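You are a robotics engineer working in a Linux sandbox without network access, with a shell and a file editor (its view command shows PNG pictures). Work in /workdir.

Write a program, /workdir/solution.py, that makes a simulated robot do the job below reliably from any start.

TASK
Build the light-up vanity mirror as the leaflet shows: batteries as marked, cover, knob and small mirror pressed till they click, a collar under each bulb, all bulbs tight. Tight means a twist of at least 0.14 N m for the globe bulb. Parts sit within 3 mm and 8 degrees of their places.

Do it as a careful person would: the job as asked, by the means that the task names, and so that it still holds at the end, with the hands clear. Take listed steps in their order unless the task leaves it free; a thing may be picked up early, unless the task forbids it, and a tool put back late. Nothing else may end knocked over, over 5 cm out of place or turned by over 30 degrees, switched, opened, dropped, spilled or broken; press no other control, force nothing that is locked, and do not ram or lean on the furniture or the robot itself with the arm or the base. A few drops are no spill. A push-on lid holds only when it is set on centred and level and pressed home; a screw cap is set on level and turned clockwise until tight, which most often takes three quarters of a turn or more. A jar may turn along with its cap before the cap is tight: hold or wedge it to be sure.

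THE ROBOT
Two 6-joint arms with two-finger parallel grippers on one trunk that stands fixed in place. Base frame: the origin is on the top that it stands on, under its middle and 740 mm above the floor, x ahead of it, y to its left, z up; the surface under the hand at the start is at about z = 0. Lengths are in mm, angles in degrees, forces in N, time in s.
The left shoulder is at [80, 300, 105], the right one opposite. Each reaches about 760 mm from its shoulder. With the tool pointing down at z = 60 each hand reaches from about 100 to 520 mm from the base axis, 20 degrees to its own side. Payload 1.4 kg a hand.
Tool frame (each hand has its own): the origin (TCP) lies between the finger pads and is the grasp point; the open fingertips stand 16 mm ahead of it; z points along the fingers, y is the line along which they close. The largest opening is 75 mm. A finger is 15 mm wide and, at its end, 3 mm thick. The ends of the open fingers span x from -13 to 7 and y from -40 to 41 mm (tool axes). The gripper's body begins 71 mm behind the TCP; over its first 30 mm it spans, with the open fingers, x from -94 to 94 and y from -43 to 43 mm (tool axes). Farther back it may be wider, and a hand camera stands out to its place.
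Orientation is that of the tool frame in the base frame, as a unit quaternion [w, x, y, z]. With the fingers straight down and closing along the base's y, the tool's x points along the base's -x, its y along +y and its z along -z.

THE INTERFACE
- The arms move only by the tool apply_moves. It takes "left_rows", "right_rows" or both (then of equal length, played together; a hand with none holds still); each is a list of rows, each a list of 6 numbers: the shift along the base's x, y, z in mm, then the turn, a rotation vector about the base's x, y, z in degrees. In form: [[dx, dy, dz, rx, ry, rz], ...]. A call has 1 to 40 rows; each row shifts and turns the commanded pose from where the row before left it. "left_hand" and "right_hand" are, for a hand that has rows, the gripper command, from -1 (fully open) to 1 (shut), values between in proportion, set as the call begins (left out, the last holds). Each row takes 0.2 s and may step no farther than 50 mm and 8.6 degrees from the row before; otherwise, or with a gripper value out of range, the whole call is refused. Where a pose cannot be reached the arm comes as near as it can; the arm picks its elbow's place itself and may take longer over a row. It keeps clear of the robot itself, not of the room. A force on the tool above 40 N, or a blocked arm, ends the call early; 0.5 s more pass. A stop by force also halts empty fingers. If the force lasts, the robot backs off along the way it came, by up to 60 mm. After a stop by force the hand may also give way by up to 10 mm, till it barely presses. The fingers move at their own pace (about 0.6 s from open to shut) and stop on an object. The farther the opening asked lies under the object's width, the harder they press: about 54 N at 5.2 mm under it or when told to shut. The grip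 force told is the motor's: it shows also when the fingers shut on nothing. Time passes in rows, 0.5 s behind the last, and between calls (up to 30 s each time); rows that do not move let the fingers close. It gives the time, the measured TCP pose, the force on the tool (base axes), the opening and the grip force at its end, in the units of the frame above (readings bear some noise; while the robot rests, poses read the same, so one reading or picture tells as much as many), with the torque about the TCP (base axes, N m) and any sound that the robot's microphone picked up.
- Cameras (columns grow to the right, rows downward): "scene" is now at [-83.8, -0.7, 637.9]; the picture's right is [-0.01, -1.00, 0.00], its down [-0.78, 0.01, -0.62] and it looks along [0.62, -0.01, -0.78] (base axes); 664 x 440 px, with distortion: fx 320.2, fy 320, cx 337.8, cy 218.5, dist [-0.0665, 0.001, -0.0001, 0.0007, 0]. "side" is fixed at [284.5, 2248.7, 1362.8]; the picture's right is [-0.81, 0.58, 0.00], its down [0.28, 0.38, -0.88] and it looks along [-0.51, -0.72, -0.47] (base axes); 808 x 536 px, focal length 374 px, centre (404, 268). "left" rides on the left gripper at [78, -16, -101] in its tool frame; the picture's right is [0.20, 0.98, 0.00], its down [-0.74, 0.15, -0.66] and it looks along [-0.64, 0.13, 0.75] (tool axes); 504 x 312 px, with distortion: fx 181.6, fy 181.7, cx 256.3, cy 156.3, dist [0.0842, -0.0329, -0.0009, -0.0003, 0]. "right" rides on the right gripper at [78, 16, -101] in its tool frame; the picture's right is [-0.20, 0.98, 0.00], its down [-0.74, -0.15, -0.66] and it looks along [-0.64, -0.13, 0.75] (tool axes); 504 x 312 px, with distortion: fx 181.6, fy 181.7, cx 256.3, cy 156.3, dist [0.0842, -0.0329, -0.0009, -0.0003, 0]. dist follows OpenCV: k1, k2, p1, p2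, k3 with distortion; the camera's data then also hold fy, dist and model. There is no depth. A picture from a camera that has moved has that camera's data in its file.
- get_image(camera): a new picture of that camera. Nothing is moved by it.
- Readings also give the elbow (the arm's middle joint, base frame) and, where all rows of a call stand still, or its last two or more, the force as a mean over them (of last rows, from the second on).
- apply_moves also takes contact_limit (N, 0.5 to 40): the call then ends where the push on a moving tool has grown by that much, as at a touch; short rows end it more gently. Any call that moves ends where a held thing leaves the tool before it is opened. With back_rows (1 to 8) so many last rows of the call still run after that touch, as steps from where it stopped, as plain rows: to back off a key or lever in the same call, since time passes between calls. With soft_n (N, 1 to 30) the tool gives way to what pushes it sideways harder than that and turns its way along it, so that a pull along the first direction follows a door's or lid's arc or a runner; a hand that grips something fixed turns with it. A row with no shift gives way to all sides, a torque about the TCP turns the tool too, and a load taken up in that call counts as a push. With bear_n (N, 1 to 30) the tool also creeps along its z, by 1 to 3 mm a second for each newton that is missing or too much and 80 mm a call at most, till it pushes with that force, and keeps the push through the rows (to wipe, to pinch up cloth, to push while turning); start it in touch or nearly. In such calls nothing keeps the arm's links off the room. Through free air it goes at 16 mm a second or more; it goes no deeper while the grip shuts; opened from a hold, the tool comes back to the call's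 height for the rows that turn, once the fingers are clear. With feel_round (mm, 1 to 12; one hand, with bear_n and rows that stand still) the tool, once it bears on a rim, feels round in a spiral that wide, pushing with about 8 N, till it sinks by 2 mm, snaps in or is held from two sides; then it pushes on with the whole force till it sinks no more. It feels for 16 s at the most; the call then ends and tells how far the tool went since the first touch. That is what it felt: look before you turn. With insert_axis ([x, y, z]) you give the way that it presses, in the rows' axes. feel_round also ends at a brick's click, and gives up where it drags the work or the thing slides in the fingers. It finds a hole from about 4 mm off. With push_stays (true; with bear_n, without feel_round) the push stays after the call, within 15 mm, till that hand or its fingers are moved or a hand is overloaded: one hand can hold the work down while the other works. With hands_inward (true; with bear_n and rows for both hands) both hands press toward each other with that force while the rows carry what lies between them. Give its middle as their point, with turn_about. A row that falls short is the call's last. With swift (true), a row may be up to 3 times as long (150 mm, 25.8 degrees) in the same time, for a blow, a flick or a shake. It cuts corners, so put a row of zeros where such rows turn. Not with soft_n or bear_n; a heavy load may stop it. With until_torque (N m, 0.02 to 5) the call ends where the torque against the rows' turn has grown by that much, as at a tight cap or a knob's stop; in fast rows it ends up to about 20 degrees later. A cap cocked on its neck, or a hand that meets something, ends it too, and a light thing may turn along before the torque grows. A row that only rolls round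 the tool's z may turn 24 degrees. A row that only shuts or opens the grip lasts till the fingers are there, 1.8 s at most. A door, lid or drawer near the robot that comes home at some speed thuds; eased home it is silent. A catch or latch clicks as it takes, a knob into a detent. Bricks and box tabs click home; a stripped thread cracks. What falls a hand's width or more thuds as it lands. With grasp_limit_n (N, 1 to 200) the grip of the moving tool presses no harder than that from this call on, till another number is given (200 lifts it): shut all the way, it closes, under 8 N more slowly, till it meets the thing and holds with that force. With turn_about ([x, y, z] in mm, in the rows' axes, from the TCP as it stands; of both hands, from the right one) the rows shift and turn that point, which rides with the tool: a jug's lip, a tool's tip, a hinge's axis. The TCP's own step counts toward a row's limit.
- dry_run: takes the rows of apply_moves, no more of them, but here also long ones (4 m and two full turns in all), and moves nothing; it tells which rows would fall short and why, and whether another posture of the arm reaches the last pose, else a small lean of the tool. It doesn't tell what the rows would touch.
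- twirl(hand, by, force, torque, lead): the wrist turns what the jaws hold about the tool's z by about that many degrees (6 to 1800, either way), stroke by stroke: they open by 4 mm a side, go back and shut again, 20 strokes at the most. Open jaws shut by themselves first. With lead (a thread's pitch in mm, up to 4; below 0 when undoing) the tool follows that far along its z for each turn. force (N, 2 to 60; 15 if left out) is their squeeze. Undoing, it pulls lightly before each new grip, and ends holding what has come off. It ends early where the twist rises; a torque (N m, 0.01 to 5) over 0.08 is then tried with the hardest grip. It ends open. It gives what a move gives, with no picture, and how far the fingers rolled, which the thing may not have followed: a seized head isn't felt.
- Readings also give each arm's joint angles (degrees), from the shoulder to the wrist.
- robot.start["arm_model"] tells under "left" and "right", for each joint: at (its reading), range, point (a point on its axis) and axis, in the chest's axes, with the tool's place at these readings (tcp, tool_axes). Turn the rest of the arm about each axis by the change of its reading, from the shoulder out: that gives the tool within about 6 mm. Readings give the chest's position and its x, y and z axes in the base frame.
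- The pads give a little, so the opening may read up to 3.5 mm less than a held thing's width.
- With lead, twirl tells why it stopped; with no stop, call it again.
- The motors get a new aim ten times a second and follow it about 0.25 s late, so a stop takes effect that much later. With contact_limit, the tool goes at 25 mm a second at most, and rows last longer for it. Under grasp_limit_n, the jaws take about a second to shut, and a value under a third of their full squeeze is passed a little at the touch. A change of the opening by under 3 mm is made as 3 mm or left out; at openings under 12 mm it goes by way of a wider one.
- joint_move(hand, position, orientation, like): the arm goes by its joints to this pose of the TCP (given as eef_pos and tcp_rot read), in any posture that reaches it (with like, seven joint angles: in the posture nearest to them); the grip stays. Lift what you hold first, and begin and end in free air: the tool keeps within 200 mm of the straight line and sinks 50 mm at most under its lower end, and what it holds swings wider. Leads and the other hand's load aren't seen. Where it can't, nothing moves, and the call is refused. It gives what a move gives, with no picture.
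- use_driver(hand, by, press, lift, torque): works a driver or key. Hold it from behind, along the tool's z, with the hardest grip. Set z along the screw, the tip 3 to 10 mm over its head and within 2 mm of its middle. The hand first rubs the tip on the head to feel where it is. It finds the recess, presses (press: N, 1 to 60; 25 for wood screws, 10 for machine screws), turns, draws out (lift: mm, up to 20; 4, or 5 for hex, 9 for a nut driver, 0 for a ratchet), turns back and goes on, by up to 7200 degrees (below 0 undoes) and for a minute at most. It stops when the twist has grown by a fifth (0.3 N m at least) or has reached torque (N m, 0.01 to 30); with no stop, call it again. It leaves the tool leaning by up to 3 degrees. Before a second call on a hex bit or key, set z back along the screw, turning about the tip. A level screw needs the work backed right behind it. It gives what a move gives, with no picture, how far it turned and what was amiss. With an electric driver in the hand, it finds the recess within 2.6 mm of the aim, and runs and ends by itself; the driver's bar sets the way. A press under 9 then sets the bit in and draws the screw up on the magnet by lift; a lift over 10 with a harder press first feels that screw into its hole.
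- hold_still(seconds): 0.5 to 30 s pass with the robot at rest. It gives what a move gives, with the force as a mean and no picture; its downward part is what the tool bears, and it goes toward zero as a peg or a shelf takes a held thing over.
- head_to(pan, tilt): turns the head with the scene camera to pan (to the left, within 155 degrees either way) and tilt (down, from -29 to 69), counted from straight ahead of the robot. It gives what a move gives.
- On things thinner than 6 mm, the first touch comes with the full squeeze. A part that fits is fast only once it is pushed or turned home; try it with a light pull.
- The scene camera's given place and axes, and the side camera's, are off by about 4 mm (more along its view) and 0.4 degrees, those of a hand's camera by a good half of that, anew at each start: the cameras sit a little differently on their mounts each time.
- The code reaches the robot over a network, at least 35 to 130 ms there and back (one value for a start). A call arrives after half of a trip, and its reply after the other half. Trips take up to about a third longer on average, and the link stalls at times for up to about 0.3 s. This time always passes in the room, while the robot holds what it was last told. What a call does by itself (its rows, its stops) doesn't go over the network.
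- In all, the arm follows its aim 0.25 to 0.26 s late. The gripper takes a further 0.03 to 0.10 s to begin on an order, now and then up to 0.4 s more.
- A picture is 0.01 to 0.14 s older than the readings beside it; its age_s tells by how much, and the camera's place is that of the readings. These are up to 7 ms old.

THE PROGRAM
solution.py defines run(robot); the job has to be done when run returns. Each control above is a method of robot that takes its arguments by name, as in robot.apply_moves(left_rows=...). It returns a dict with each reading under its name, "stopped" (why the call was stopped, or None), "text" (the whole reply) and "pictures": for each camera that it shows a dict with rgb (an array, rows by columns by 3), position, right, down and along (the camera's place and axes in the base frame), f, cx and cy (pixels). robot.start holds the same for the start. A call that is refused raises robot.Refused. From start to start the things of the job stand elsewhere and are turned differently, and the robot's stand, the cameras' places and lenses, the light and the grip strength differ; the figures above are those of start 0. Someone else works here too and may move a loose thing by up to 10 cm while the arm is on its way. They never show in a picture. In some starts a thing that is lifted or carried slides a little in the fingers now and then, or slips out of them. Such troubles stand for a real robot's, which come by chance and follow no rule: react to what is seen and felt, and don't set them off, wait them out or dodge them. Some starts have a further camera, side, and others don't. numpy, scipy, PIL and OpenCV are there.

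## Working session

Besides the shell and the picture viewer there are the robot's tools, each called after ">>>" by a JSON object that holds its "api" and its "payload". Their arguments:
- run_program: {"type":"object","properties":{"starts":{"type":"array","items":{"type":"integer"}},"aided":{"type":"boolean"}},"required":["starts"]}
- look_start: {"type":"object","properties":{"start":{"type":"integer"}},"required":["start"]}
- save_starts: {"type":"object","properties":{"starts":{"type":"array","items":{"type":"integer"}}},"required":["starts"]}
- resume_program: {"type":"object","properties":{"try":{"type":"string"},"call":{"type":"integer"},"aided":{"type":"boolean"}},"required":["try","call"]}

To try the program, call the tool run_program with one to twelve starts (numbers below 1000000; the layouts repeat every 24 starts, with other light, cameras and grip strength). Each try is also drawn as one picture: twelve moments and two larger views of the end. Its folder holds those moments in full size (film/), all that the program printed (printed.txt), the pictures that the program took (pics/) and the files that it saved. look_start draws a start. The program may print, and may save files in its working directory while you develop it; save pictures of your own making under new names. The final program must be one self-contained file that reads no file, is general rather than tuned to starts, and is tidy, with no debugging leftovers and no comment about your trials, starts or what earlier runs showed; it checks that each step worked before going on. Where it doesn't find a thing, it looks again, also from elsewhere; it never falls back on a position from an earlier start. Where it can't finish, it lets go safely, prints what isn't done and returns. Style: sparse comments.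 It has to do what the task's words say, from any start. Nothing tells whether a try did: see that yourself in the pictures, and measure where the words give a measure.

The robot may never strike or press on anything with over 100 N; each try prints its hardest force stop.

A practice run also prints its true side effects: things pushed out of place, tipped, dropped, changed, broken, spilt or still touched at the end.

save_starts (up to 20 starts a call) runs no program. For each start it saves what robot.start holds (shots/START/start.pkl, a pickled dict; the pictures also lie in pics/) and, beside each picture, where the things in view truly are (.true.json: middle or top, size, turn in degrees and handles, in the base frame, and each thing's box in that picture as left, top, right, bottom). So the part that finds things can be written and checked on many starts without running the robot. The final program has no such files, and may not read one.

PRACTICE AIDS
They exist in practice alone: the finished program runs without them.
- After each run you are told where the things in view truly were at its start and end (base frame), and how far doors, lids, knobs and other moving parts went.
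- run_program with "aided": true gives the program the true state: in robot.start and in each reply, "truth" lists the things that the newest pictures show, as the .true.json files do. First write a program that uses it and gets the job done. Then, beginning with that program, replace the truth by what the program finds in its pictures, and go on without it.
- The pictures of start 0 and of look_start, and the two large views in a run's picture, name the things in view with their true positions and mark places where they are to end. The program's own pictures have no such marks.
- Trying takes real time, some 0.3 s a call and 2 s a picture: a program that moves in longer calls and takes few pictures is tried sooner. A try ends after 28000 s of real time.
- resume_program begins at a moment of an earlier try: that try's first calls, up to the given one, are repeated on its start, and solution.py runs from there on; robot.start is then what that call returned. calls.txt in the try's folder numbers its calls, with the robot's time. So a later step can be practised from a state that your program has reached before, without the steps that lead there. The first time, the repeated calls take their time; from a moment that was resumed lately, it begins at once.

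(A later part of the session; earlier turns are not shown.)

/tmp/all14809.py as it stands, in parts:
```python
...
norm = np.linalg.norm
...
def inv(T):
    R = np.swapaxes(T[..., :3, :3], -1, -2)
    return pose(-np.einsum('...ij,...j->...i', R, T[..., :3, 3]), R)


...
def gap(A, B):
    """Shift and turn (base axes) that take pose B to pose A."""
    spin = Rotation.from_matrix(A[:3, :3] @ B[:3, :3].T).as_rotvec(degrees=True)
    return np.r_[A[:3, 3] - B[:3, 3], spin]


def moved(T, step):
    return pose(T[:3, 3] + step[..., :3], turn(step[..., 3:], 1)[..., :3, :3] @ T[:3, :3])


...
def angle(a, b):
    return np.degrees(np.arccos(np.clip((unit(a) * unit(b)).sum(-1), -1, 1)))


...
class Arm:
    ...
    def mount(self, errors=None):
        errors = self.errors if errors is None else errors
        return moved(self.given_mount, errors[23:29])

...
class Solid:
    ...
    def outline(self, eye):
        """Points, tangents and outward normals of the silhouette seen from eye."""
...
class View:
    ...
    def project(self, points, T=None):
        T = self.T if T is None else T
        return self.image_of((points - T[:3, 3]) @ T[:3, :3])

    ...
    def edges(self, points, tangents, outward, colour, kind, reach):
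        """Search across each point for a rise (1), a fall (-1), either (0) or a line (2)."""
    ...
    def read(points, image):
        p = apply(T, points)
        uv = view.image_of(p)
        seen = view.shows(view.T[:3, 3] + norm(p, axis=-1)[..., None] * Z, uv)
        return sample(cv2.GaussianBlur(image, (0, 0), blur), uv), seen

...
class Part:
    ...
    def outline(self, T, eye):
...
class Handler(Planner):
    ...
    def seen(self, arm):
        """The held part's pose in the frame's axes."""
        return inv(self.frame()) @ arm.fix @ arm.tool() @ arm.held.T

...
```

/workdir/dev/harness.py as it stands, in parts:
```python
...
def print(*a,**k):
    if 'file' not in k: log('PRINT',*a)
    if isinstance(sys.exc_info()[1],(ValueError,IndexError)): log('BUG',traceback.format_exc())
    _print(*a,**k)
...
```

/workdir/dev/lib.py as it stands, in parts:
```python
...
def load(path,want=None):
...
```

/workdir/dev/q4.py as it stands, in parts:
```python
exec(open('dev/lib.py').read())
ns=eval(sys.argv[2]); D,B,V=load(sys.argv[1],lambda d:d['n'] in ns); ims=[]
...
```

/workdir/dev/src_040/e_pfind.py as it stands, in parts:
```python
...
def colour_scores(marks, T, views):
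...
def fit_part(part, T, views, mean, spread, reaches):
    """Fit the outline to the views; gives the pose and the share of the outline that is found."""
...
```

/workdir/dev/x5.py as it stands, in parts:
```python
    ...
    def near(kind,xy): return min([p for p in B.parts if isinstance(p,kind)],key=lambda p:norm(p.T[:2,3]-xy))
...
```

View /workdir/v/a.png

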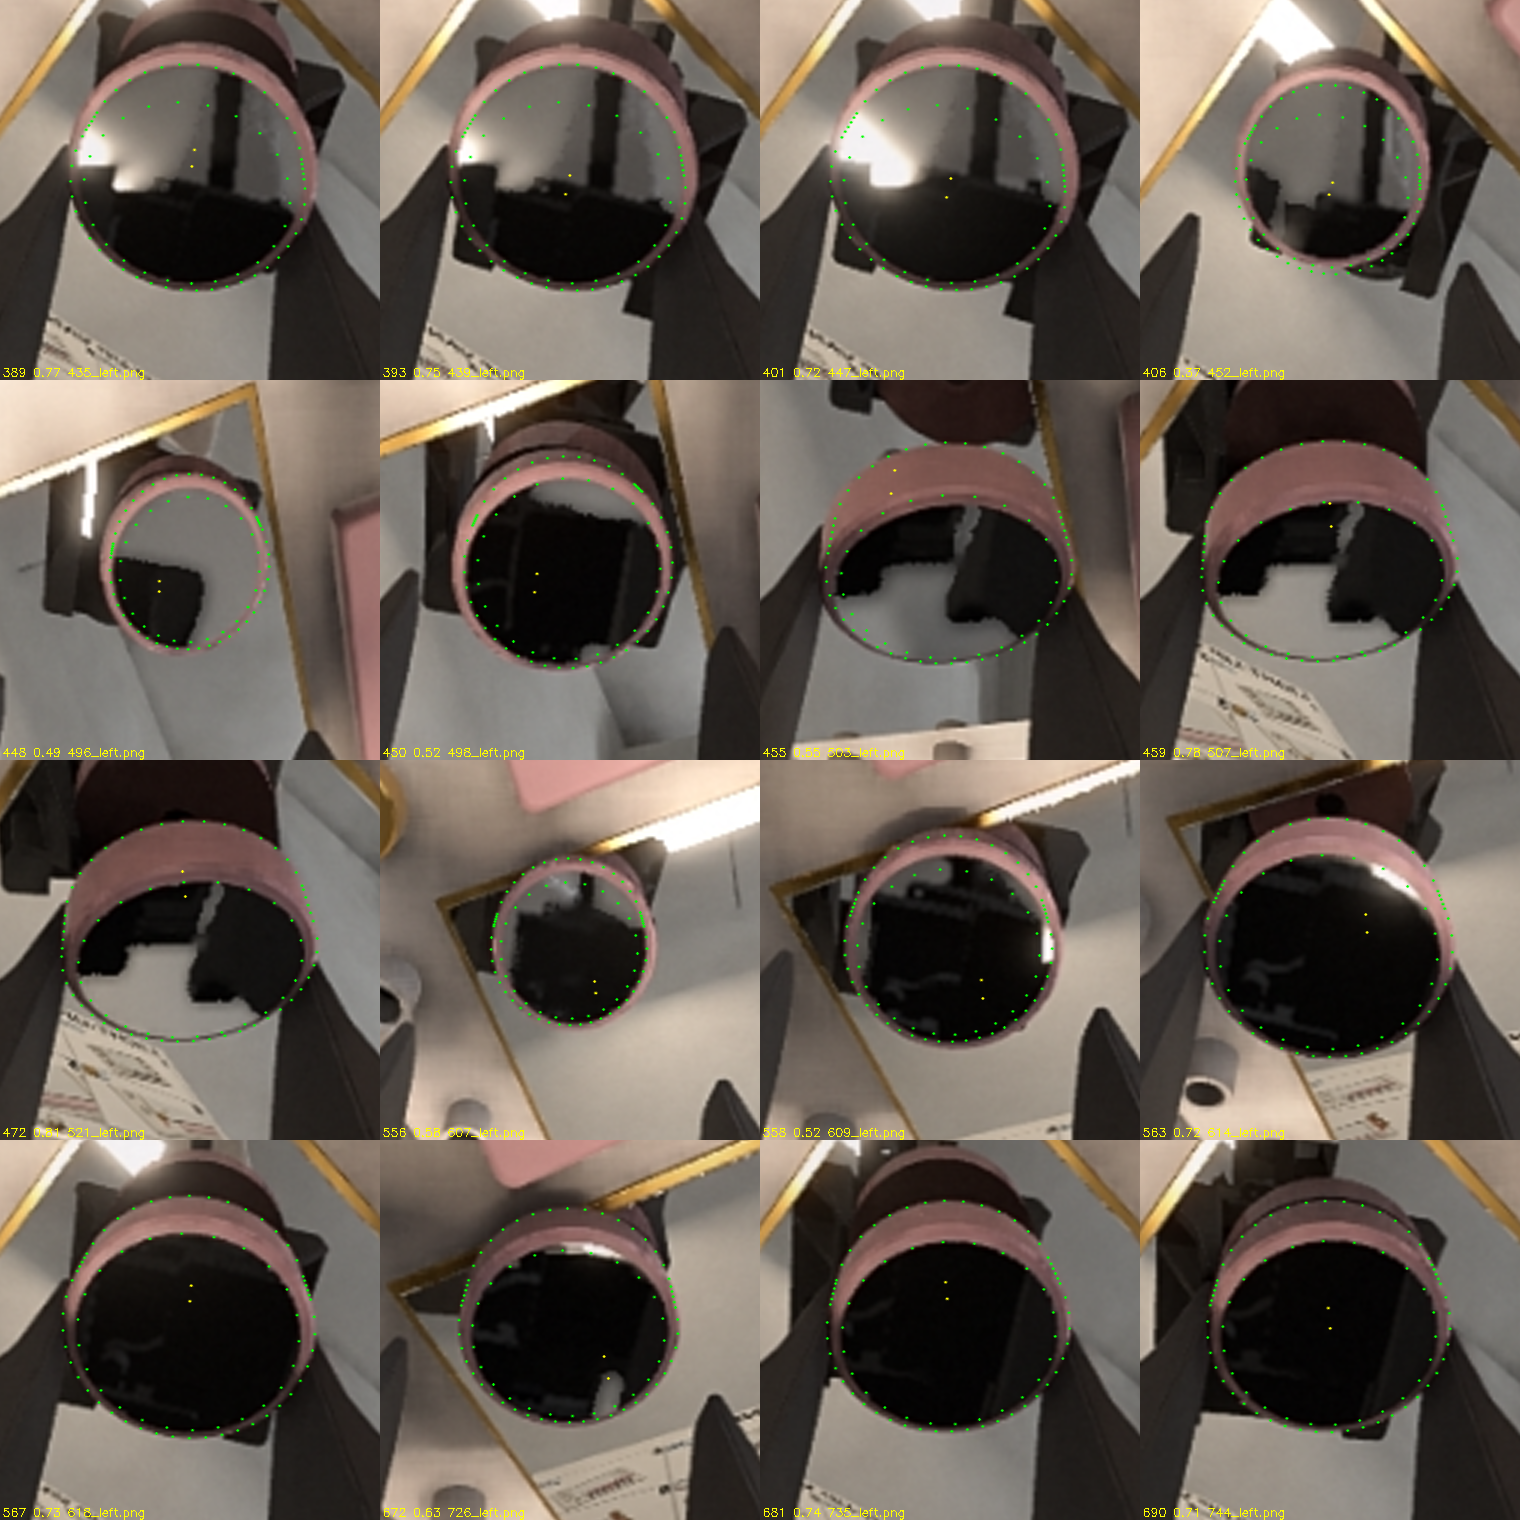

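```bash
cd /workdir; cat src/e_pfind.py | sed -n 1,140p; cat > dev/q5.py <<'E'
exec(open('dev/lib.py').read())
ns=eval(sys.argv[2]); D,B,V=load(sys.argv[1],lambda d:d['n'] in ns)
for n in ns:
    v=V[n]; name,T,sc=v.fits[0]; p=globals()[name](v.T@T); near=copy.copy(v); near.T=v.mount; T0=v.mount@T
    print(n,'logged',(inv(v.frame)@p.T)[:3,3],'%.2f'%sc,'in hand',T0[:3,3],'tilt',angle(T0[:3,2],-Z))
    res=[]
    for s in range(-40,41,5):
      for k in (-4,0,4,8):
        S=moved(T0,np.r_[0,0,k,0,s,0]); F,sh=fit_part(p,S,[near],S,(4,1.5,4,2,5,2),(4,3,2,2))
        P,t,o=p.outline(F,near.T[:3,3]); f,nn,st,shown=near.edges(P,t,o,'tones',0,2); r=((f-near.project(P))*nn).sum(1); g=st>.022
        res.append((sh,gap(F,T0),(inv(v.frame)@v.T@inv(v.mount)@F)[:3,3],np.median(abs(r[g])),colour_scores(p.marks,F[None],[near])[0]))
    res.sort(key=lambda r:-r[0]); seen=[]
    for r in res:
        if all(norm(r[1]-q)>2 for q in seen):
            seen.append(r[1]); print('   %.2f'%r[0],r[1],r[2],'med %.2f col %.2f'%r[3:])
        if len(seen)>3: break
E
python dev/q5.py 47/114 "[385,389,459,472,567,588,681]"
```

```text
class Globe(Part):
    shape, balls = Bulb.shape[:1], Bulb.balls[:1]


KINDS = (Battery, Cover, Mirror, Collar, Knob, Bulb)


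# ------------------------------------------------------------ finding parts

def sharpness(view, centres):
    sight = view.T[:3, 3] - centres
    return np.minimum(2, (300 / norm(sight, axis=-1)) ** 2) * np.clip(unit(sight)[..., 2], .05, 1)


def pooled(views, centres, measure):
    """The mean over the views of a score, each weighted by how well it shows the spot."""
    total, weights = np.zeros(len(centres)), np.full(len(centres), .06)
    for view in views:
        weight = sharpness(view, centres)
        uv = view.project(centres)
        some = (weight > .12) & (uv > -30).all(1) & (uv < np.add(view.depth.shape[::-1], 30)).all(1)
        if some.any():
            score, share = measure(view, some)
            weight = weight[some] * np.clip(2 * share - .7, 0, 1)
            total[some] += weight * score
            weights[some] += weight
    return total / weights


def colour_scores(marks, T, views):
    def measure(view, some):
        score, share = 0, 1
        for colour, weight, points in marks:
            p = apply(T[some], points)
            uv = view.project(p)
            seen = view.shows(p, uv)
            score = score + weight * (sample(view.map(colour), uv) * seen).sum(1) / (seen.sum(1) + 1e-6)
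            share = np.minimum(share, seen.mean(1) + .2 * (weight < 0))
        return score, share
    return pooled(views, T[:, :3, 3], measure)


def slope_scores(view, p, outward):
    """How well the picture's slopes run across the outlines p."""
    uv = view.project(p)
    n = unit(view.project(p + outward) - uv)
    g, seen = sample(view.map('slope'), uv), view.shows(p, uv)
    across = (abs((g * n).sum(-1)) - abs(g[..., 0] * n[..., 1] - g[..., 1] * n[..., 0])) / (norm(g, axis=-1) + .015)
    return (across * seen).sum(-1) / (seen.sum(-1) + 1e-6), seen.mean(-1)


def globe_scores(centres, views):
    def measure(view, some):
        sight = unit(centres[some] - view.T[:3, 3])[:, None]
        u = unit(np.cross(sight, [1, .1, 0]))
        out = circle(18)[:, :1] * u + circle(18)[:, 1:2] * np.cross(sight, u)
        return slope_scores(view, centres[some, None] + 20 * out, out)
    return pooled(views, centres, measure)


def peaks(scores, centres, apart, count, least):
    scores, found = scores.copy(), []
    while len(found) < count and len(scores) and scores.max() > least:
        found.append(scores.argmax())
        scores[norm(centres - centres[found[-1]], axis=1) < apart] = -9
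    return found


def neck_scores(view, T):
    """How well the picture shows the two sides of a bulb's neck, for poses with the same globe."""
    stations = np.array([(z, 13.2) for z in (-17, -20, -23, -26)] + [(z, 6.5) for z in (-32, -36, -40)])
    centre, axis = T[0, :3, 3], T[:, :3, 2]
    sight = unit(centre - view.T[:3, 3])
    side = unit(np.cross(axis, sight))[:, None]
    out = np.concatenate([side * s + 0 * stations[:, :1] for s in (1, -1)], 1)
    p = centre + np.tile(axis[:, None] * stations[:, :1], (1, 2, 1)) + out * np.tile(stations[:, 1:], (2, 1))
    open_air = norm(np.cross(p - centre, sight), axis=-1) > 22
    each, seen = slope_scores(view, p[..., None, :], out[..., None, :])
    return (each * open_air + .25 * ~open_air).mean(1), seen.mean(1)


def neck_poses(centre, views, ground):
    """The likeliest poses of a bulb with its globe near centre and its neck on the ground."""
    globe = Globe(pose(centre))
    views = best_views(globe, globe.T, views, 5)
    if not views:
        return []
    globe.T = pose(fit_part(globe, globe.T, views, globe.T, (6, 6, 7, 1, 1, 1), (6, 4, 2, 2))[0][:3, 3])
    T = globe.T @ turn(Z, range(0, 360, 3))[:, None] @ turn(Y, range(30, 111, 3))
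    miss = abs(clearance(carried(T, Bulb.balls[1:]), ground) - min(0, clearance(globe.spheres(None), ground)))
    T = np.array([*T[miss <= np.maximum(3, miss.min(1, keepdims=True))], *[globe.T] * int(centre[2] > 45)])
    score = (pooled(views, T[:, :3, 3], lambda view, some: neck_scores(view, T[some]))
             + .4 * colour_scores([('white', 1, spots((-6, 0, 6), (-6, 6), -24))], T, views))
    return T[peaks(score, T[:, :3, 2], .5, 4, score.max() - .3)]


def swivels(T, view):
    """The likeliest poses of a held bulb with its globe near that of T."""
    T = pose(fit_part(Globe(T), T, [view], T, (2, 1.3, 3, 1, 1, 1), (4, 3, 2))[0][:3, 3], T[:3, :3])
    T = (T @ turn(Z, range(0, 360, 4))[:, None] @ turn(Y, range(4, 180, 3))).reshape(-1, 4, 4)
    return T[peaks(np.multiply(*neck_scores(view, T)), T[:, :3, 2], .3, 6, .1)]


def fit_part(part, T, views, mean, spread, reaches):
    """Fit the outline to the views; gives the pose and the share of the outline that is found."""
    information = np.diag([10.] * 7)
    information[:6, :6] = np.linalg.inv(spread if np.ndim(spread) == 2 else np.diag(spread) ** 2)
    for reach in reaches:
        data = []
        for view in views:
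            p, tangents, outward = part.outline(T, view.T[:3, 3])
            found, n, strength, shown = view.edges(p, tangents, outward, 'tones', 0, reach)
            good = strength > .022
            data.append((view, apply(inv(T), p[good]), found[good], n[good], shown.sum()))

        def residuals(x):
            S = moved(T, x[:6])
            return np.concatenate([((v.project(apply(S, p)) - found) * n).sum(1) + x[6] for v, p, found, n, _ in data])

        x, told, r = solve_pose(residuals, 7, information, np.r_[gap(mean, T), 0], reach / 4, 2)
        T = moved(T, x[:6])
    return T, (abs(r) < .7).sum() * (1 + part.stem / 80) / (sum(d[4] + part.stem for d in data) + 8)


def promising(part, T, view, shifts, spins):
    """Those shifts and turns of T whose outlines follow the picture's slopes best."""
    starts = []
    for spin in spins:
        S = moved(T, np.r_[0, 0, 0, spin])
        p, _, outward = part.outline(S, view.T[:3, 3])
        score, seen = slope_scores(view, p + shifts[:, None], outward)
        score = score * (seen > .2) - .002 * norm(spin)
        starts += [(score[i], pose(shifts[i]) @ S) for i in peaks(score, shifts, 2.5, 3, 0)]
    return [S for _, S in sorted(starts, key=lambda start: -start[0])[:14]]


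def best_views(part, T, views, count):
    rim = np.vstack([apply(T, part.balls[:, :3]) + 9 * d for d in (X, -X, Y, -Y)])
385 logged [ 137.23 -436.59   44.82] 0.67 in hand [ 1.16  1.15 13.37] tilt 3.6524497649671637
   0.67 [-0.02 -0.11  0.03 -1.52  0.5  -0.01] [ 137.33 -436.62   44.79] med 0.15 col 0.00
   0.67 [-0.12 -0.03  0.57 -1.13 -1.4  -0.04] [ 137.31 -436.5    44.25] med 0.18 col 0.00
   0.56 [-0.42 -0.    1.43  0.86  3.57  0.02] [ 137.42 -436.22   43.39] med 0.37 col 0.00
   0.55 [ -2.03   0.68   8.96  -1.7  -19.45  -0.26] [ 137.52 -434.51   35.85] med 0.35 col 0.00
389 logged [-23.15 -62.66  56.27] 0.77 in hand [ 0.91  1.03 14.06] tilt 7.932103308122598
   0.76 [-0.08 -0.02  0.08 -0.43  0.23  0.03] [-23.07 -62.64  56.19] med 0.18 col 0.00
   0.74 [-0.23  0.05  0.99 -1.04 -3.28 -0.26] [-22.98 -62.61  55.27] med 0.19 col 0.00
   0.65 [ -0.25   0.26   3.1   -0.39 -15.15  -0.08] [-23.07 -62.65  53.16] med 0.29 col 0.00
   0.59 [ -0.63   0.38   3.68  -0.44 -17.45  -0.24] [-22.81 -62.42  52.55] med 0.13 col 0.00
459 logged [-22.92 -64.33  60.85] 0.78 in hand [ 6.21 -0.16  4.53] tilt 11.1746743346271
   0.81 [ 0.23 -0.09 -0.34  0.38  0.16 -0.05] [-23.09 -64.55  61.15] med 0.16 col 0.00
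   0.65 [-0.36  0.12  1.96  0.22  1.93 -0.14] [-22.54 -63.85  58.94] med 0.17 col 0.00
   0.58 [ 0.99 -0.5  -2.67  1.42 -0.72 -0.16] [-23.69 -65.53  63.37] med 0.10 col 0.00
   0.53 [-0.46  0.18  1.51  0.41 -3.25  0.07] [-22.51 -63.79  59.41] med 0.23 col 0.00
472 logged [-21.54 -62.23  60.44] 0.81 in hand [ 6.15 -0.15  4.61] tilt 11.028359799884498
   0.78 [ 0.33 -0.12 -0.57  0.46  0.14 -0.15] [-21.81 -62.58  60.94] med 0.14 col 0.00
   0.66 [-0.29  0.17  1.63  0.01  1.46 -0.07] [-21.25 -61.66  58.9 ] med 0.16 col 0.00
   0.63 [ 1.17 -0.62 -3.27  1.89 -1.   -0.25] [-22.49 -63.89  63.4 ] med 0.25 col 0.00
   0.59 [-0.36  0.21  2.28  1.   -5.6  -0.03] [-21.16 -61.48  58.28] med 0.34 col 0.00
567 logged [-22.85 -62.11  58.67] 0.73 in hand [4.47 0.4  6.18] tilt 7.818028171697819
   0.75 [ 0.12 -0.04 -0.22 -0.18  0.2   0.1 ] [-22.92 -62.18  58.9 ] med 0.14 col 0.00
   0.67 [ 0.77 -0.41 -2.72 -0.05 -2.45 -0.14] [-23.11 -62.53  61.49] med 0.33 col 0.00
   0.64 [ -0.81   0.37   5.52  -0.81 -43.48  -0.44] [-22.73 -62.03  53.08] med 0.27 col 0.00
   0.61 [ 0.46 -0.22 -1.67 -0.15  4.09  0.08] [-23.02 -62.34  60.39] med 0.24 col 0.00
588 logged [-23.13 -61.32  61.71] 0.75 in hand [4.48 0.42 6.19] tilt 7.7564032284148885
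   0.75 [ 0.07 -0.03 -0.1  -0.1  -0.09 -0.12] [-23.17 -61.37  61.82] med 0.17 col 0.00
   0.70 [ 0.3  -0.15 -0.89  0.15  1.86  0.12] [-23.26 -61.49  62.63] med 0.15 col 0.00
   0.65 [ 0.82 -0.42 -2.76 -0.23 -2.13 -0.1 ] [-23.44 -61.77  64.56] med 0.23 col 0.00
   0.62 [ -0.8    0.09   4.15  -0.18 -14.82  -0.01] [-22.75 -61.33  57.5 ] med 0.28 col 0.00
681 logged [-21.92 -62.39  57.67] 0.74 in hand [ 2.32 -0.11 10.65] tilt 4.786610992420053
   0.75 [ 0.    0.01  0.02  0.23 -0.21  0.04] [-21.93 -62.38  57.65] med 0.15 col 0.00
   0.60 [ 0.84 -0.23 -2.89 -0.   -2.24  0.06] [-22.27 -62.98  60.61] med 0.31 col 0.00
   0.57 [ -1.04  -0.3    4.78  -0.9  -17.04  -0.23] [-21.29 -62.17  52.82] med 0.36 col 0.00
   0.54 [ -0.44   0.1    3.41   0.24 -12.22   0.03] [-21.89 -62.11  54.25] med 0.47 col 0.00
```

```bash
cd /workdir && ls src dev | head -100 && wc -l src/*.py solution.py && grep -n "def press" -A60 src/*.py | head -150
```

```text
dev:
b10.py
b11.py
b5.py
b6.py
b7.py
b8.py
b9.py
ba.py
base0.py
brief.sh
c1.py
c2.py
c3.py
c4.py
c5.py
c6.py
c7.py
c8.py
c9.py
e1.py
e2.py
e3.py
e4.py
e5.py
ed.py
err.py
err2.py
err3.py
err4.py
f1.py
f2.py
fake.py
geo0.py
h1.py
harness.py
kin0.py
l1.py
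lib.py
lib0.py
mk.sh
mont.py
n1.py
n2.py
n3.py
only.py
only2.py
only3.py
only4.py
ov.py
p1.py
p2.py
p3.py
p4.py
p5.py
p6.py
p7.py
pics.py
probe1.py
q1.py
q2.py
q3.py
q4.py
q5.py
r1.py
r10.py
r11.py
r2.py
r3.py
r4.py
r5.py
r6.py
r7.py
r8.py
r9.py
s1.py
s2.py
seg.sh
show.py
solution_040.py
src_034
src_035
src_037
src_040
src_old
t1.py
t10.py
t13.py
t2.py
t3.py
t4.py
t5.py
t6.py
t7.py
t8.py
t9.py
vis0.py
w1.py
w2.py
x1.py
   136 src/a_geom.py
   166 src/b_arm.py
   150 src/c_room.py
   224 src/d_sight.py
   174 src/e_parts.py
   142 src/e_pfind.py
   331 src/f_bench.py
   102 src/f_find.py
   157 src/g_plan.py
   389 src/h_hands.py
   182 src/i_job.py
  2121 solution.py
  4274 total
src/h_hands.py:324:    def press(self, arm):
src/h_hands.py-325-        """Push down harder and harder until it clicks."""
src/h_hands.py-326-        force = 6
src/h_hands.py-327-        while force < 32 and not arm.clicked:
src/h_hands.py-328-            force += 4.5
src/h_hands.py-329-            arm.send([arm.aim(arm.angles(), 0, -f * Z) for f in (force - 2, force, force)])
src/h_hands.py-330-        arm.send([arm.aim(arm.angles(), 0, -f * Z) for f in (force / 2, 0)])
src/h_hands.py-331-
src/h_hands.py-332-    def tap(self, arm, part):
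src/h_hands.py-333-        """Press a part with the shut fingertips; tells whether it clicked."""
src/h_hands.py-334-        spin, tilt = combinations(range(0, 360, 15), (0, 12, -12, 24, -24))
src/h_hands.py-335-        T = (self.frame() @ pose((*part.place[:2, 3], part.lodge + part.half))
src/h_hands.py-336-             @ turn(Z, spin) @ turn(Y, tilt) @ DOWN @ pose((-2, 0, -16)))
src/h_hands.py-337-        cost = self.rate(arm, part, T, 0, 20) + .05 * norm(np.nan_to_num(arm.solve(T)) - arm.angles(), axis=1)
src/h_hands.py-338-        arm.clicked = False
src/h_hands.py-339-        if np.isfinite(cost.min()):
src/h_hands.py-340-            T = T[cost.argmin()]
src/h_hands.py-341-            self.grip(arm, 0, 20)
src/h_hands.py-342-            arm.resync()
src/h_hands.py-343-            self.travel(arm, self.above(arm, T, 14, raised))
src/h_hands.py-344-            self.go(arm, raised(T, -2), 4)
src/h_hands.py-345-            self.press(arm)
src/h_hands.py-346-            self.rise(arm, 45, raised)
src/h_hands.py-347-            self.grip(arm, 60)
src/h_hands.py-348-        return arm.clicked
src/h_hands.py-349-
src/h_hands.py-350-    def stroke(self, arm, T):
src/h_hands.py-351-        """Sweep through the poses; gives the twist that the wrist holds at the end."""
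src/h_hands.py-352-        a = arm.solve(inv(arm.fix) @ T)
src/h_hands.py-353-        if arm.margin(a).min() < -3:
src/h_hands.py-354-            raise Trouble('out of reach')
src/h_hands.py-355-        arm.glide(a, rest=1)
src/h_hands.py-356-        return arm.reply[f'{arm.name}_wrist_torque'][2]
src/h_hands.py-357-
src/h_hands.py-358-    def screw(self, part):
src/h_hands.py-359-        """Turn the bulb in until the pinching pads slip at a twist well over the one asked."""
src/h_hands.py-360-        (merit, G), arm = max(((self.sweep_plan(arm, part), arm) for arm in self.arms), key=lambda o: o[0][0])
src/h_hands.py-361-        if G is None:
src/h_hands.py-362-            raise Trouble('no room to turn the bulb')
src/h_hands.py-363-        poses = lambda count=len(G): self.frame() @ part.sitting() @ G[(len(G) - count) // 2:][:count]
src/h_hands.py-364-        self.park(self.other(arm))
src/h_hands.py-365-        arm.resync()
src/h_hands.py-366-        self.grip(arm, 54)
src/h_hands.py-367-        self.hover(arm, part.sitting() @ G[0], 50)
src/h_hands.py-368-        # The arm's error changes with its posture, so it is measured anew on the way down.
src/h_hands.py-369-        for height in (25, 0):
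src/h_hands.py-370-            self.go(arm, inv(arm.fix) @ raised(poses()[0], height), 8)
src/h_hands.py-371-            arm.fix = np.eye(4)
src/h_hands.py-372-            self.sight(arm, False)
src/h_hands.py-373-        idle, force, firm = np.clip(self.stroke(arm, poses()), 0, .08), 19, 0
src/h_hands.py-374-        while firm < 2 and part.turned < 1.6 * THREAD:
src/h_hands.py-375-            count = min(len(G), max(8, (THREAD - part.turned) // 5 + 1))
src/h_hands.py-376-            self.sight(arm, False)
src/h_hands.py-377-            back = norm((inv(arm.fix) @ poses() - arm.tool())[:, :3, :3], axis=(1, 2)).argmin()
src/h_hands.py-378-            self.stroke(arm, poses()[(len(G) - count) // 2:back + 1][::-1])
src/h_hands.py-379-            self.grip(arm, 0, force)
src/h_hands.py-380-            if abs(arm.opening - part.width) > 4:
src/h_hands.py-381-                raise Trouble('no hold on the bulb')
src/h_hands.py-382-            part.turned += 5 * (count - 1)
src/h_hands.py-383-            twist = self.stroke(arm, poses(count)) - idle
src/h_hands.py-384-            firm = firm + 1 if twist > 1.3 * TIGHT and part.turned > THREAD else 0
```

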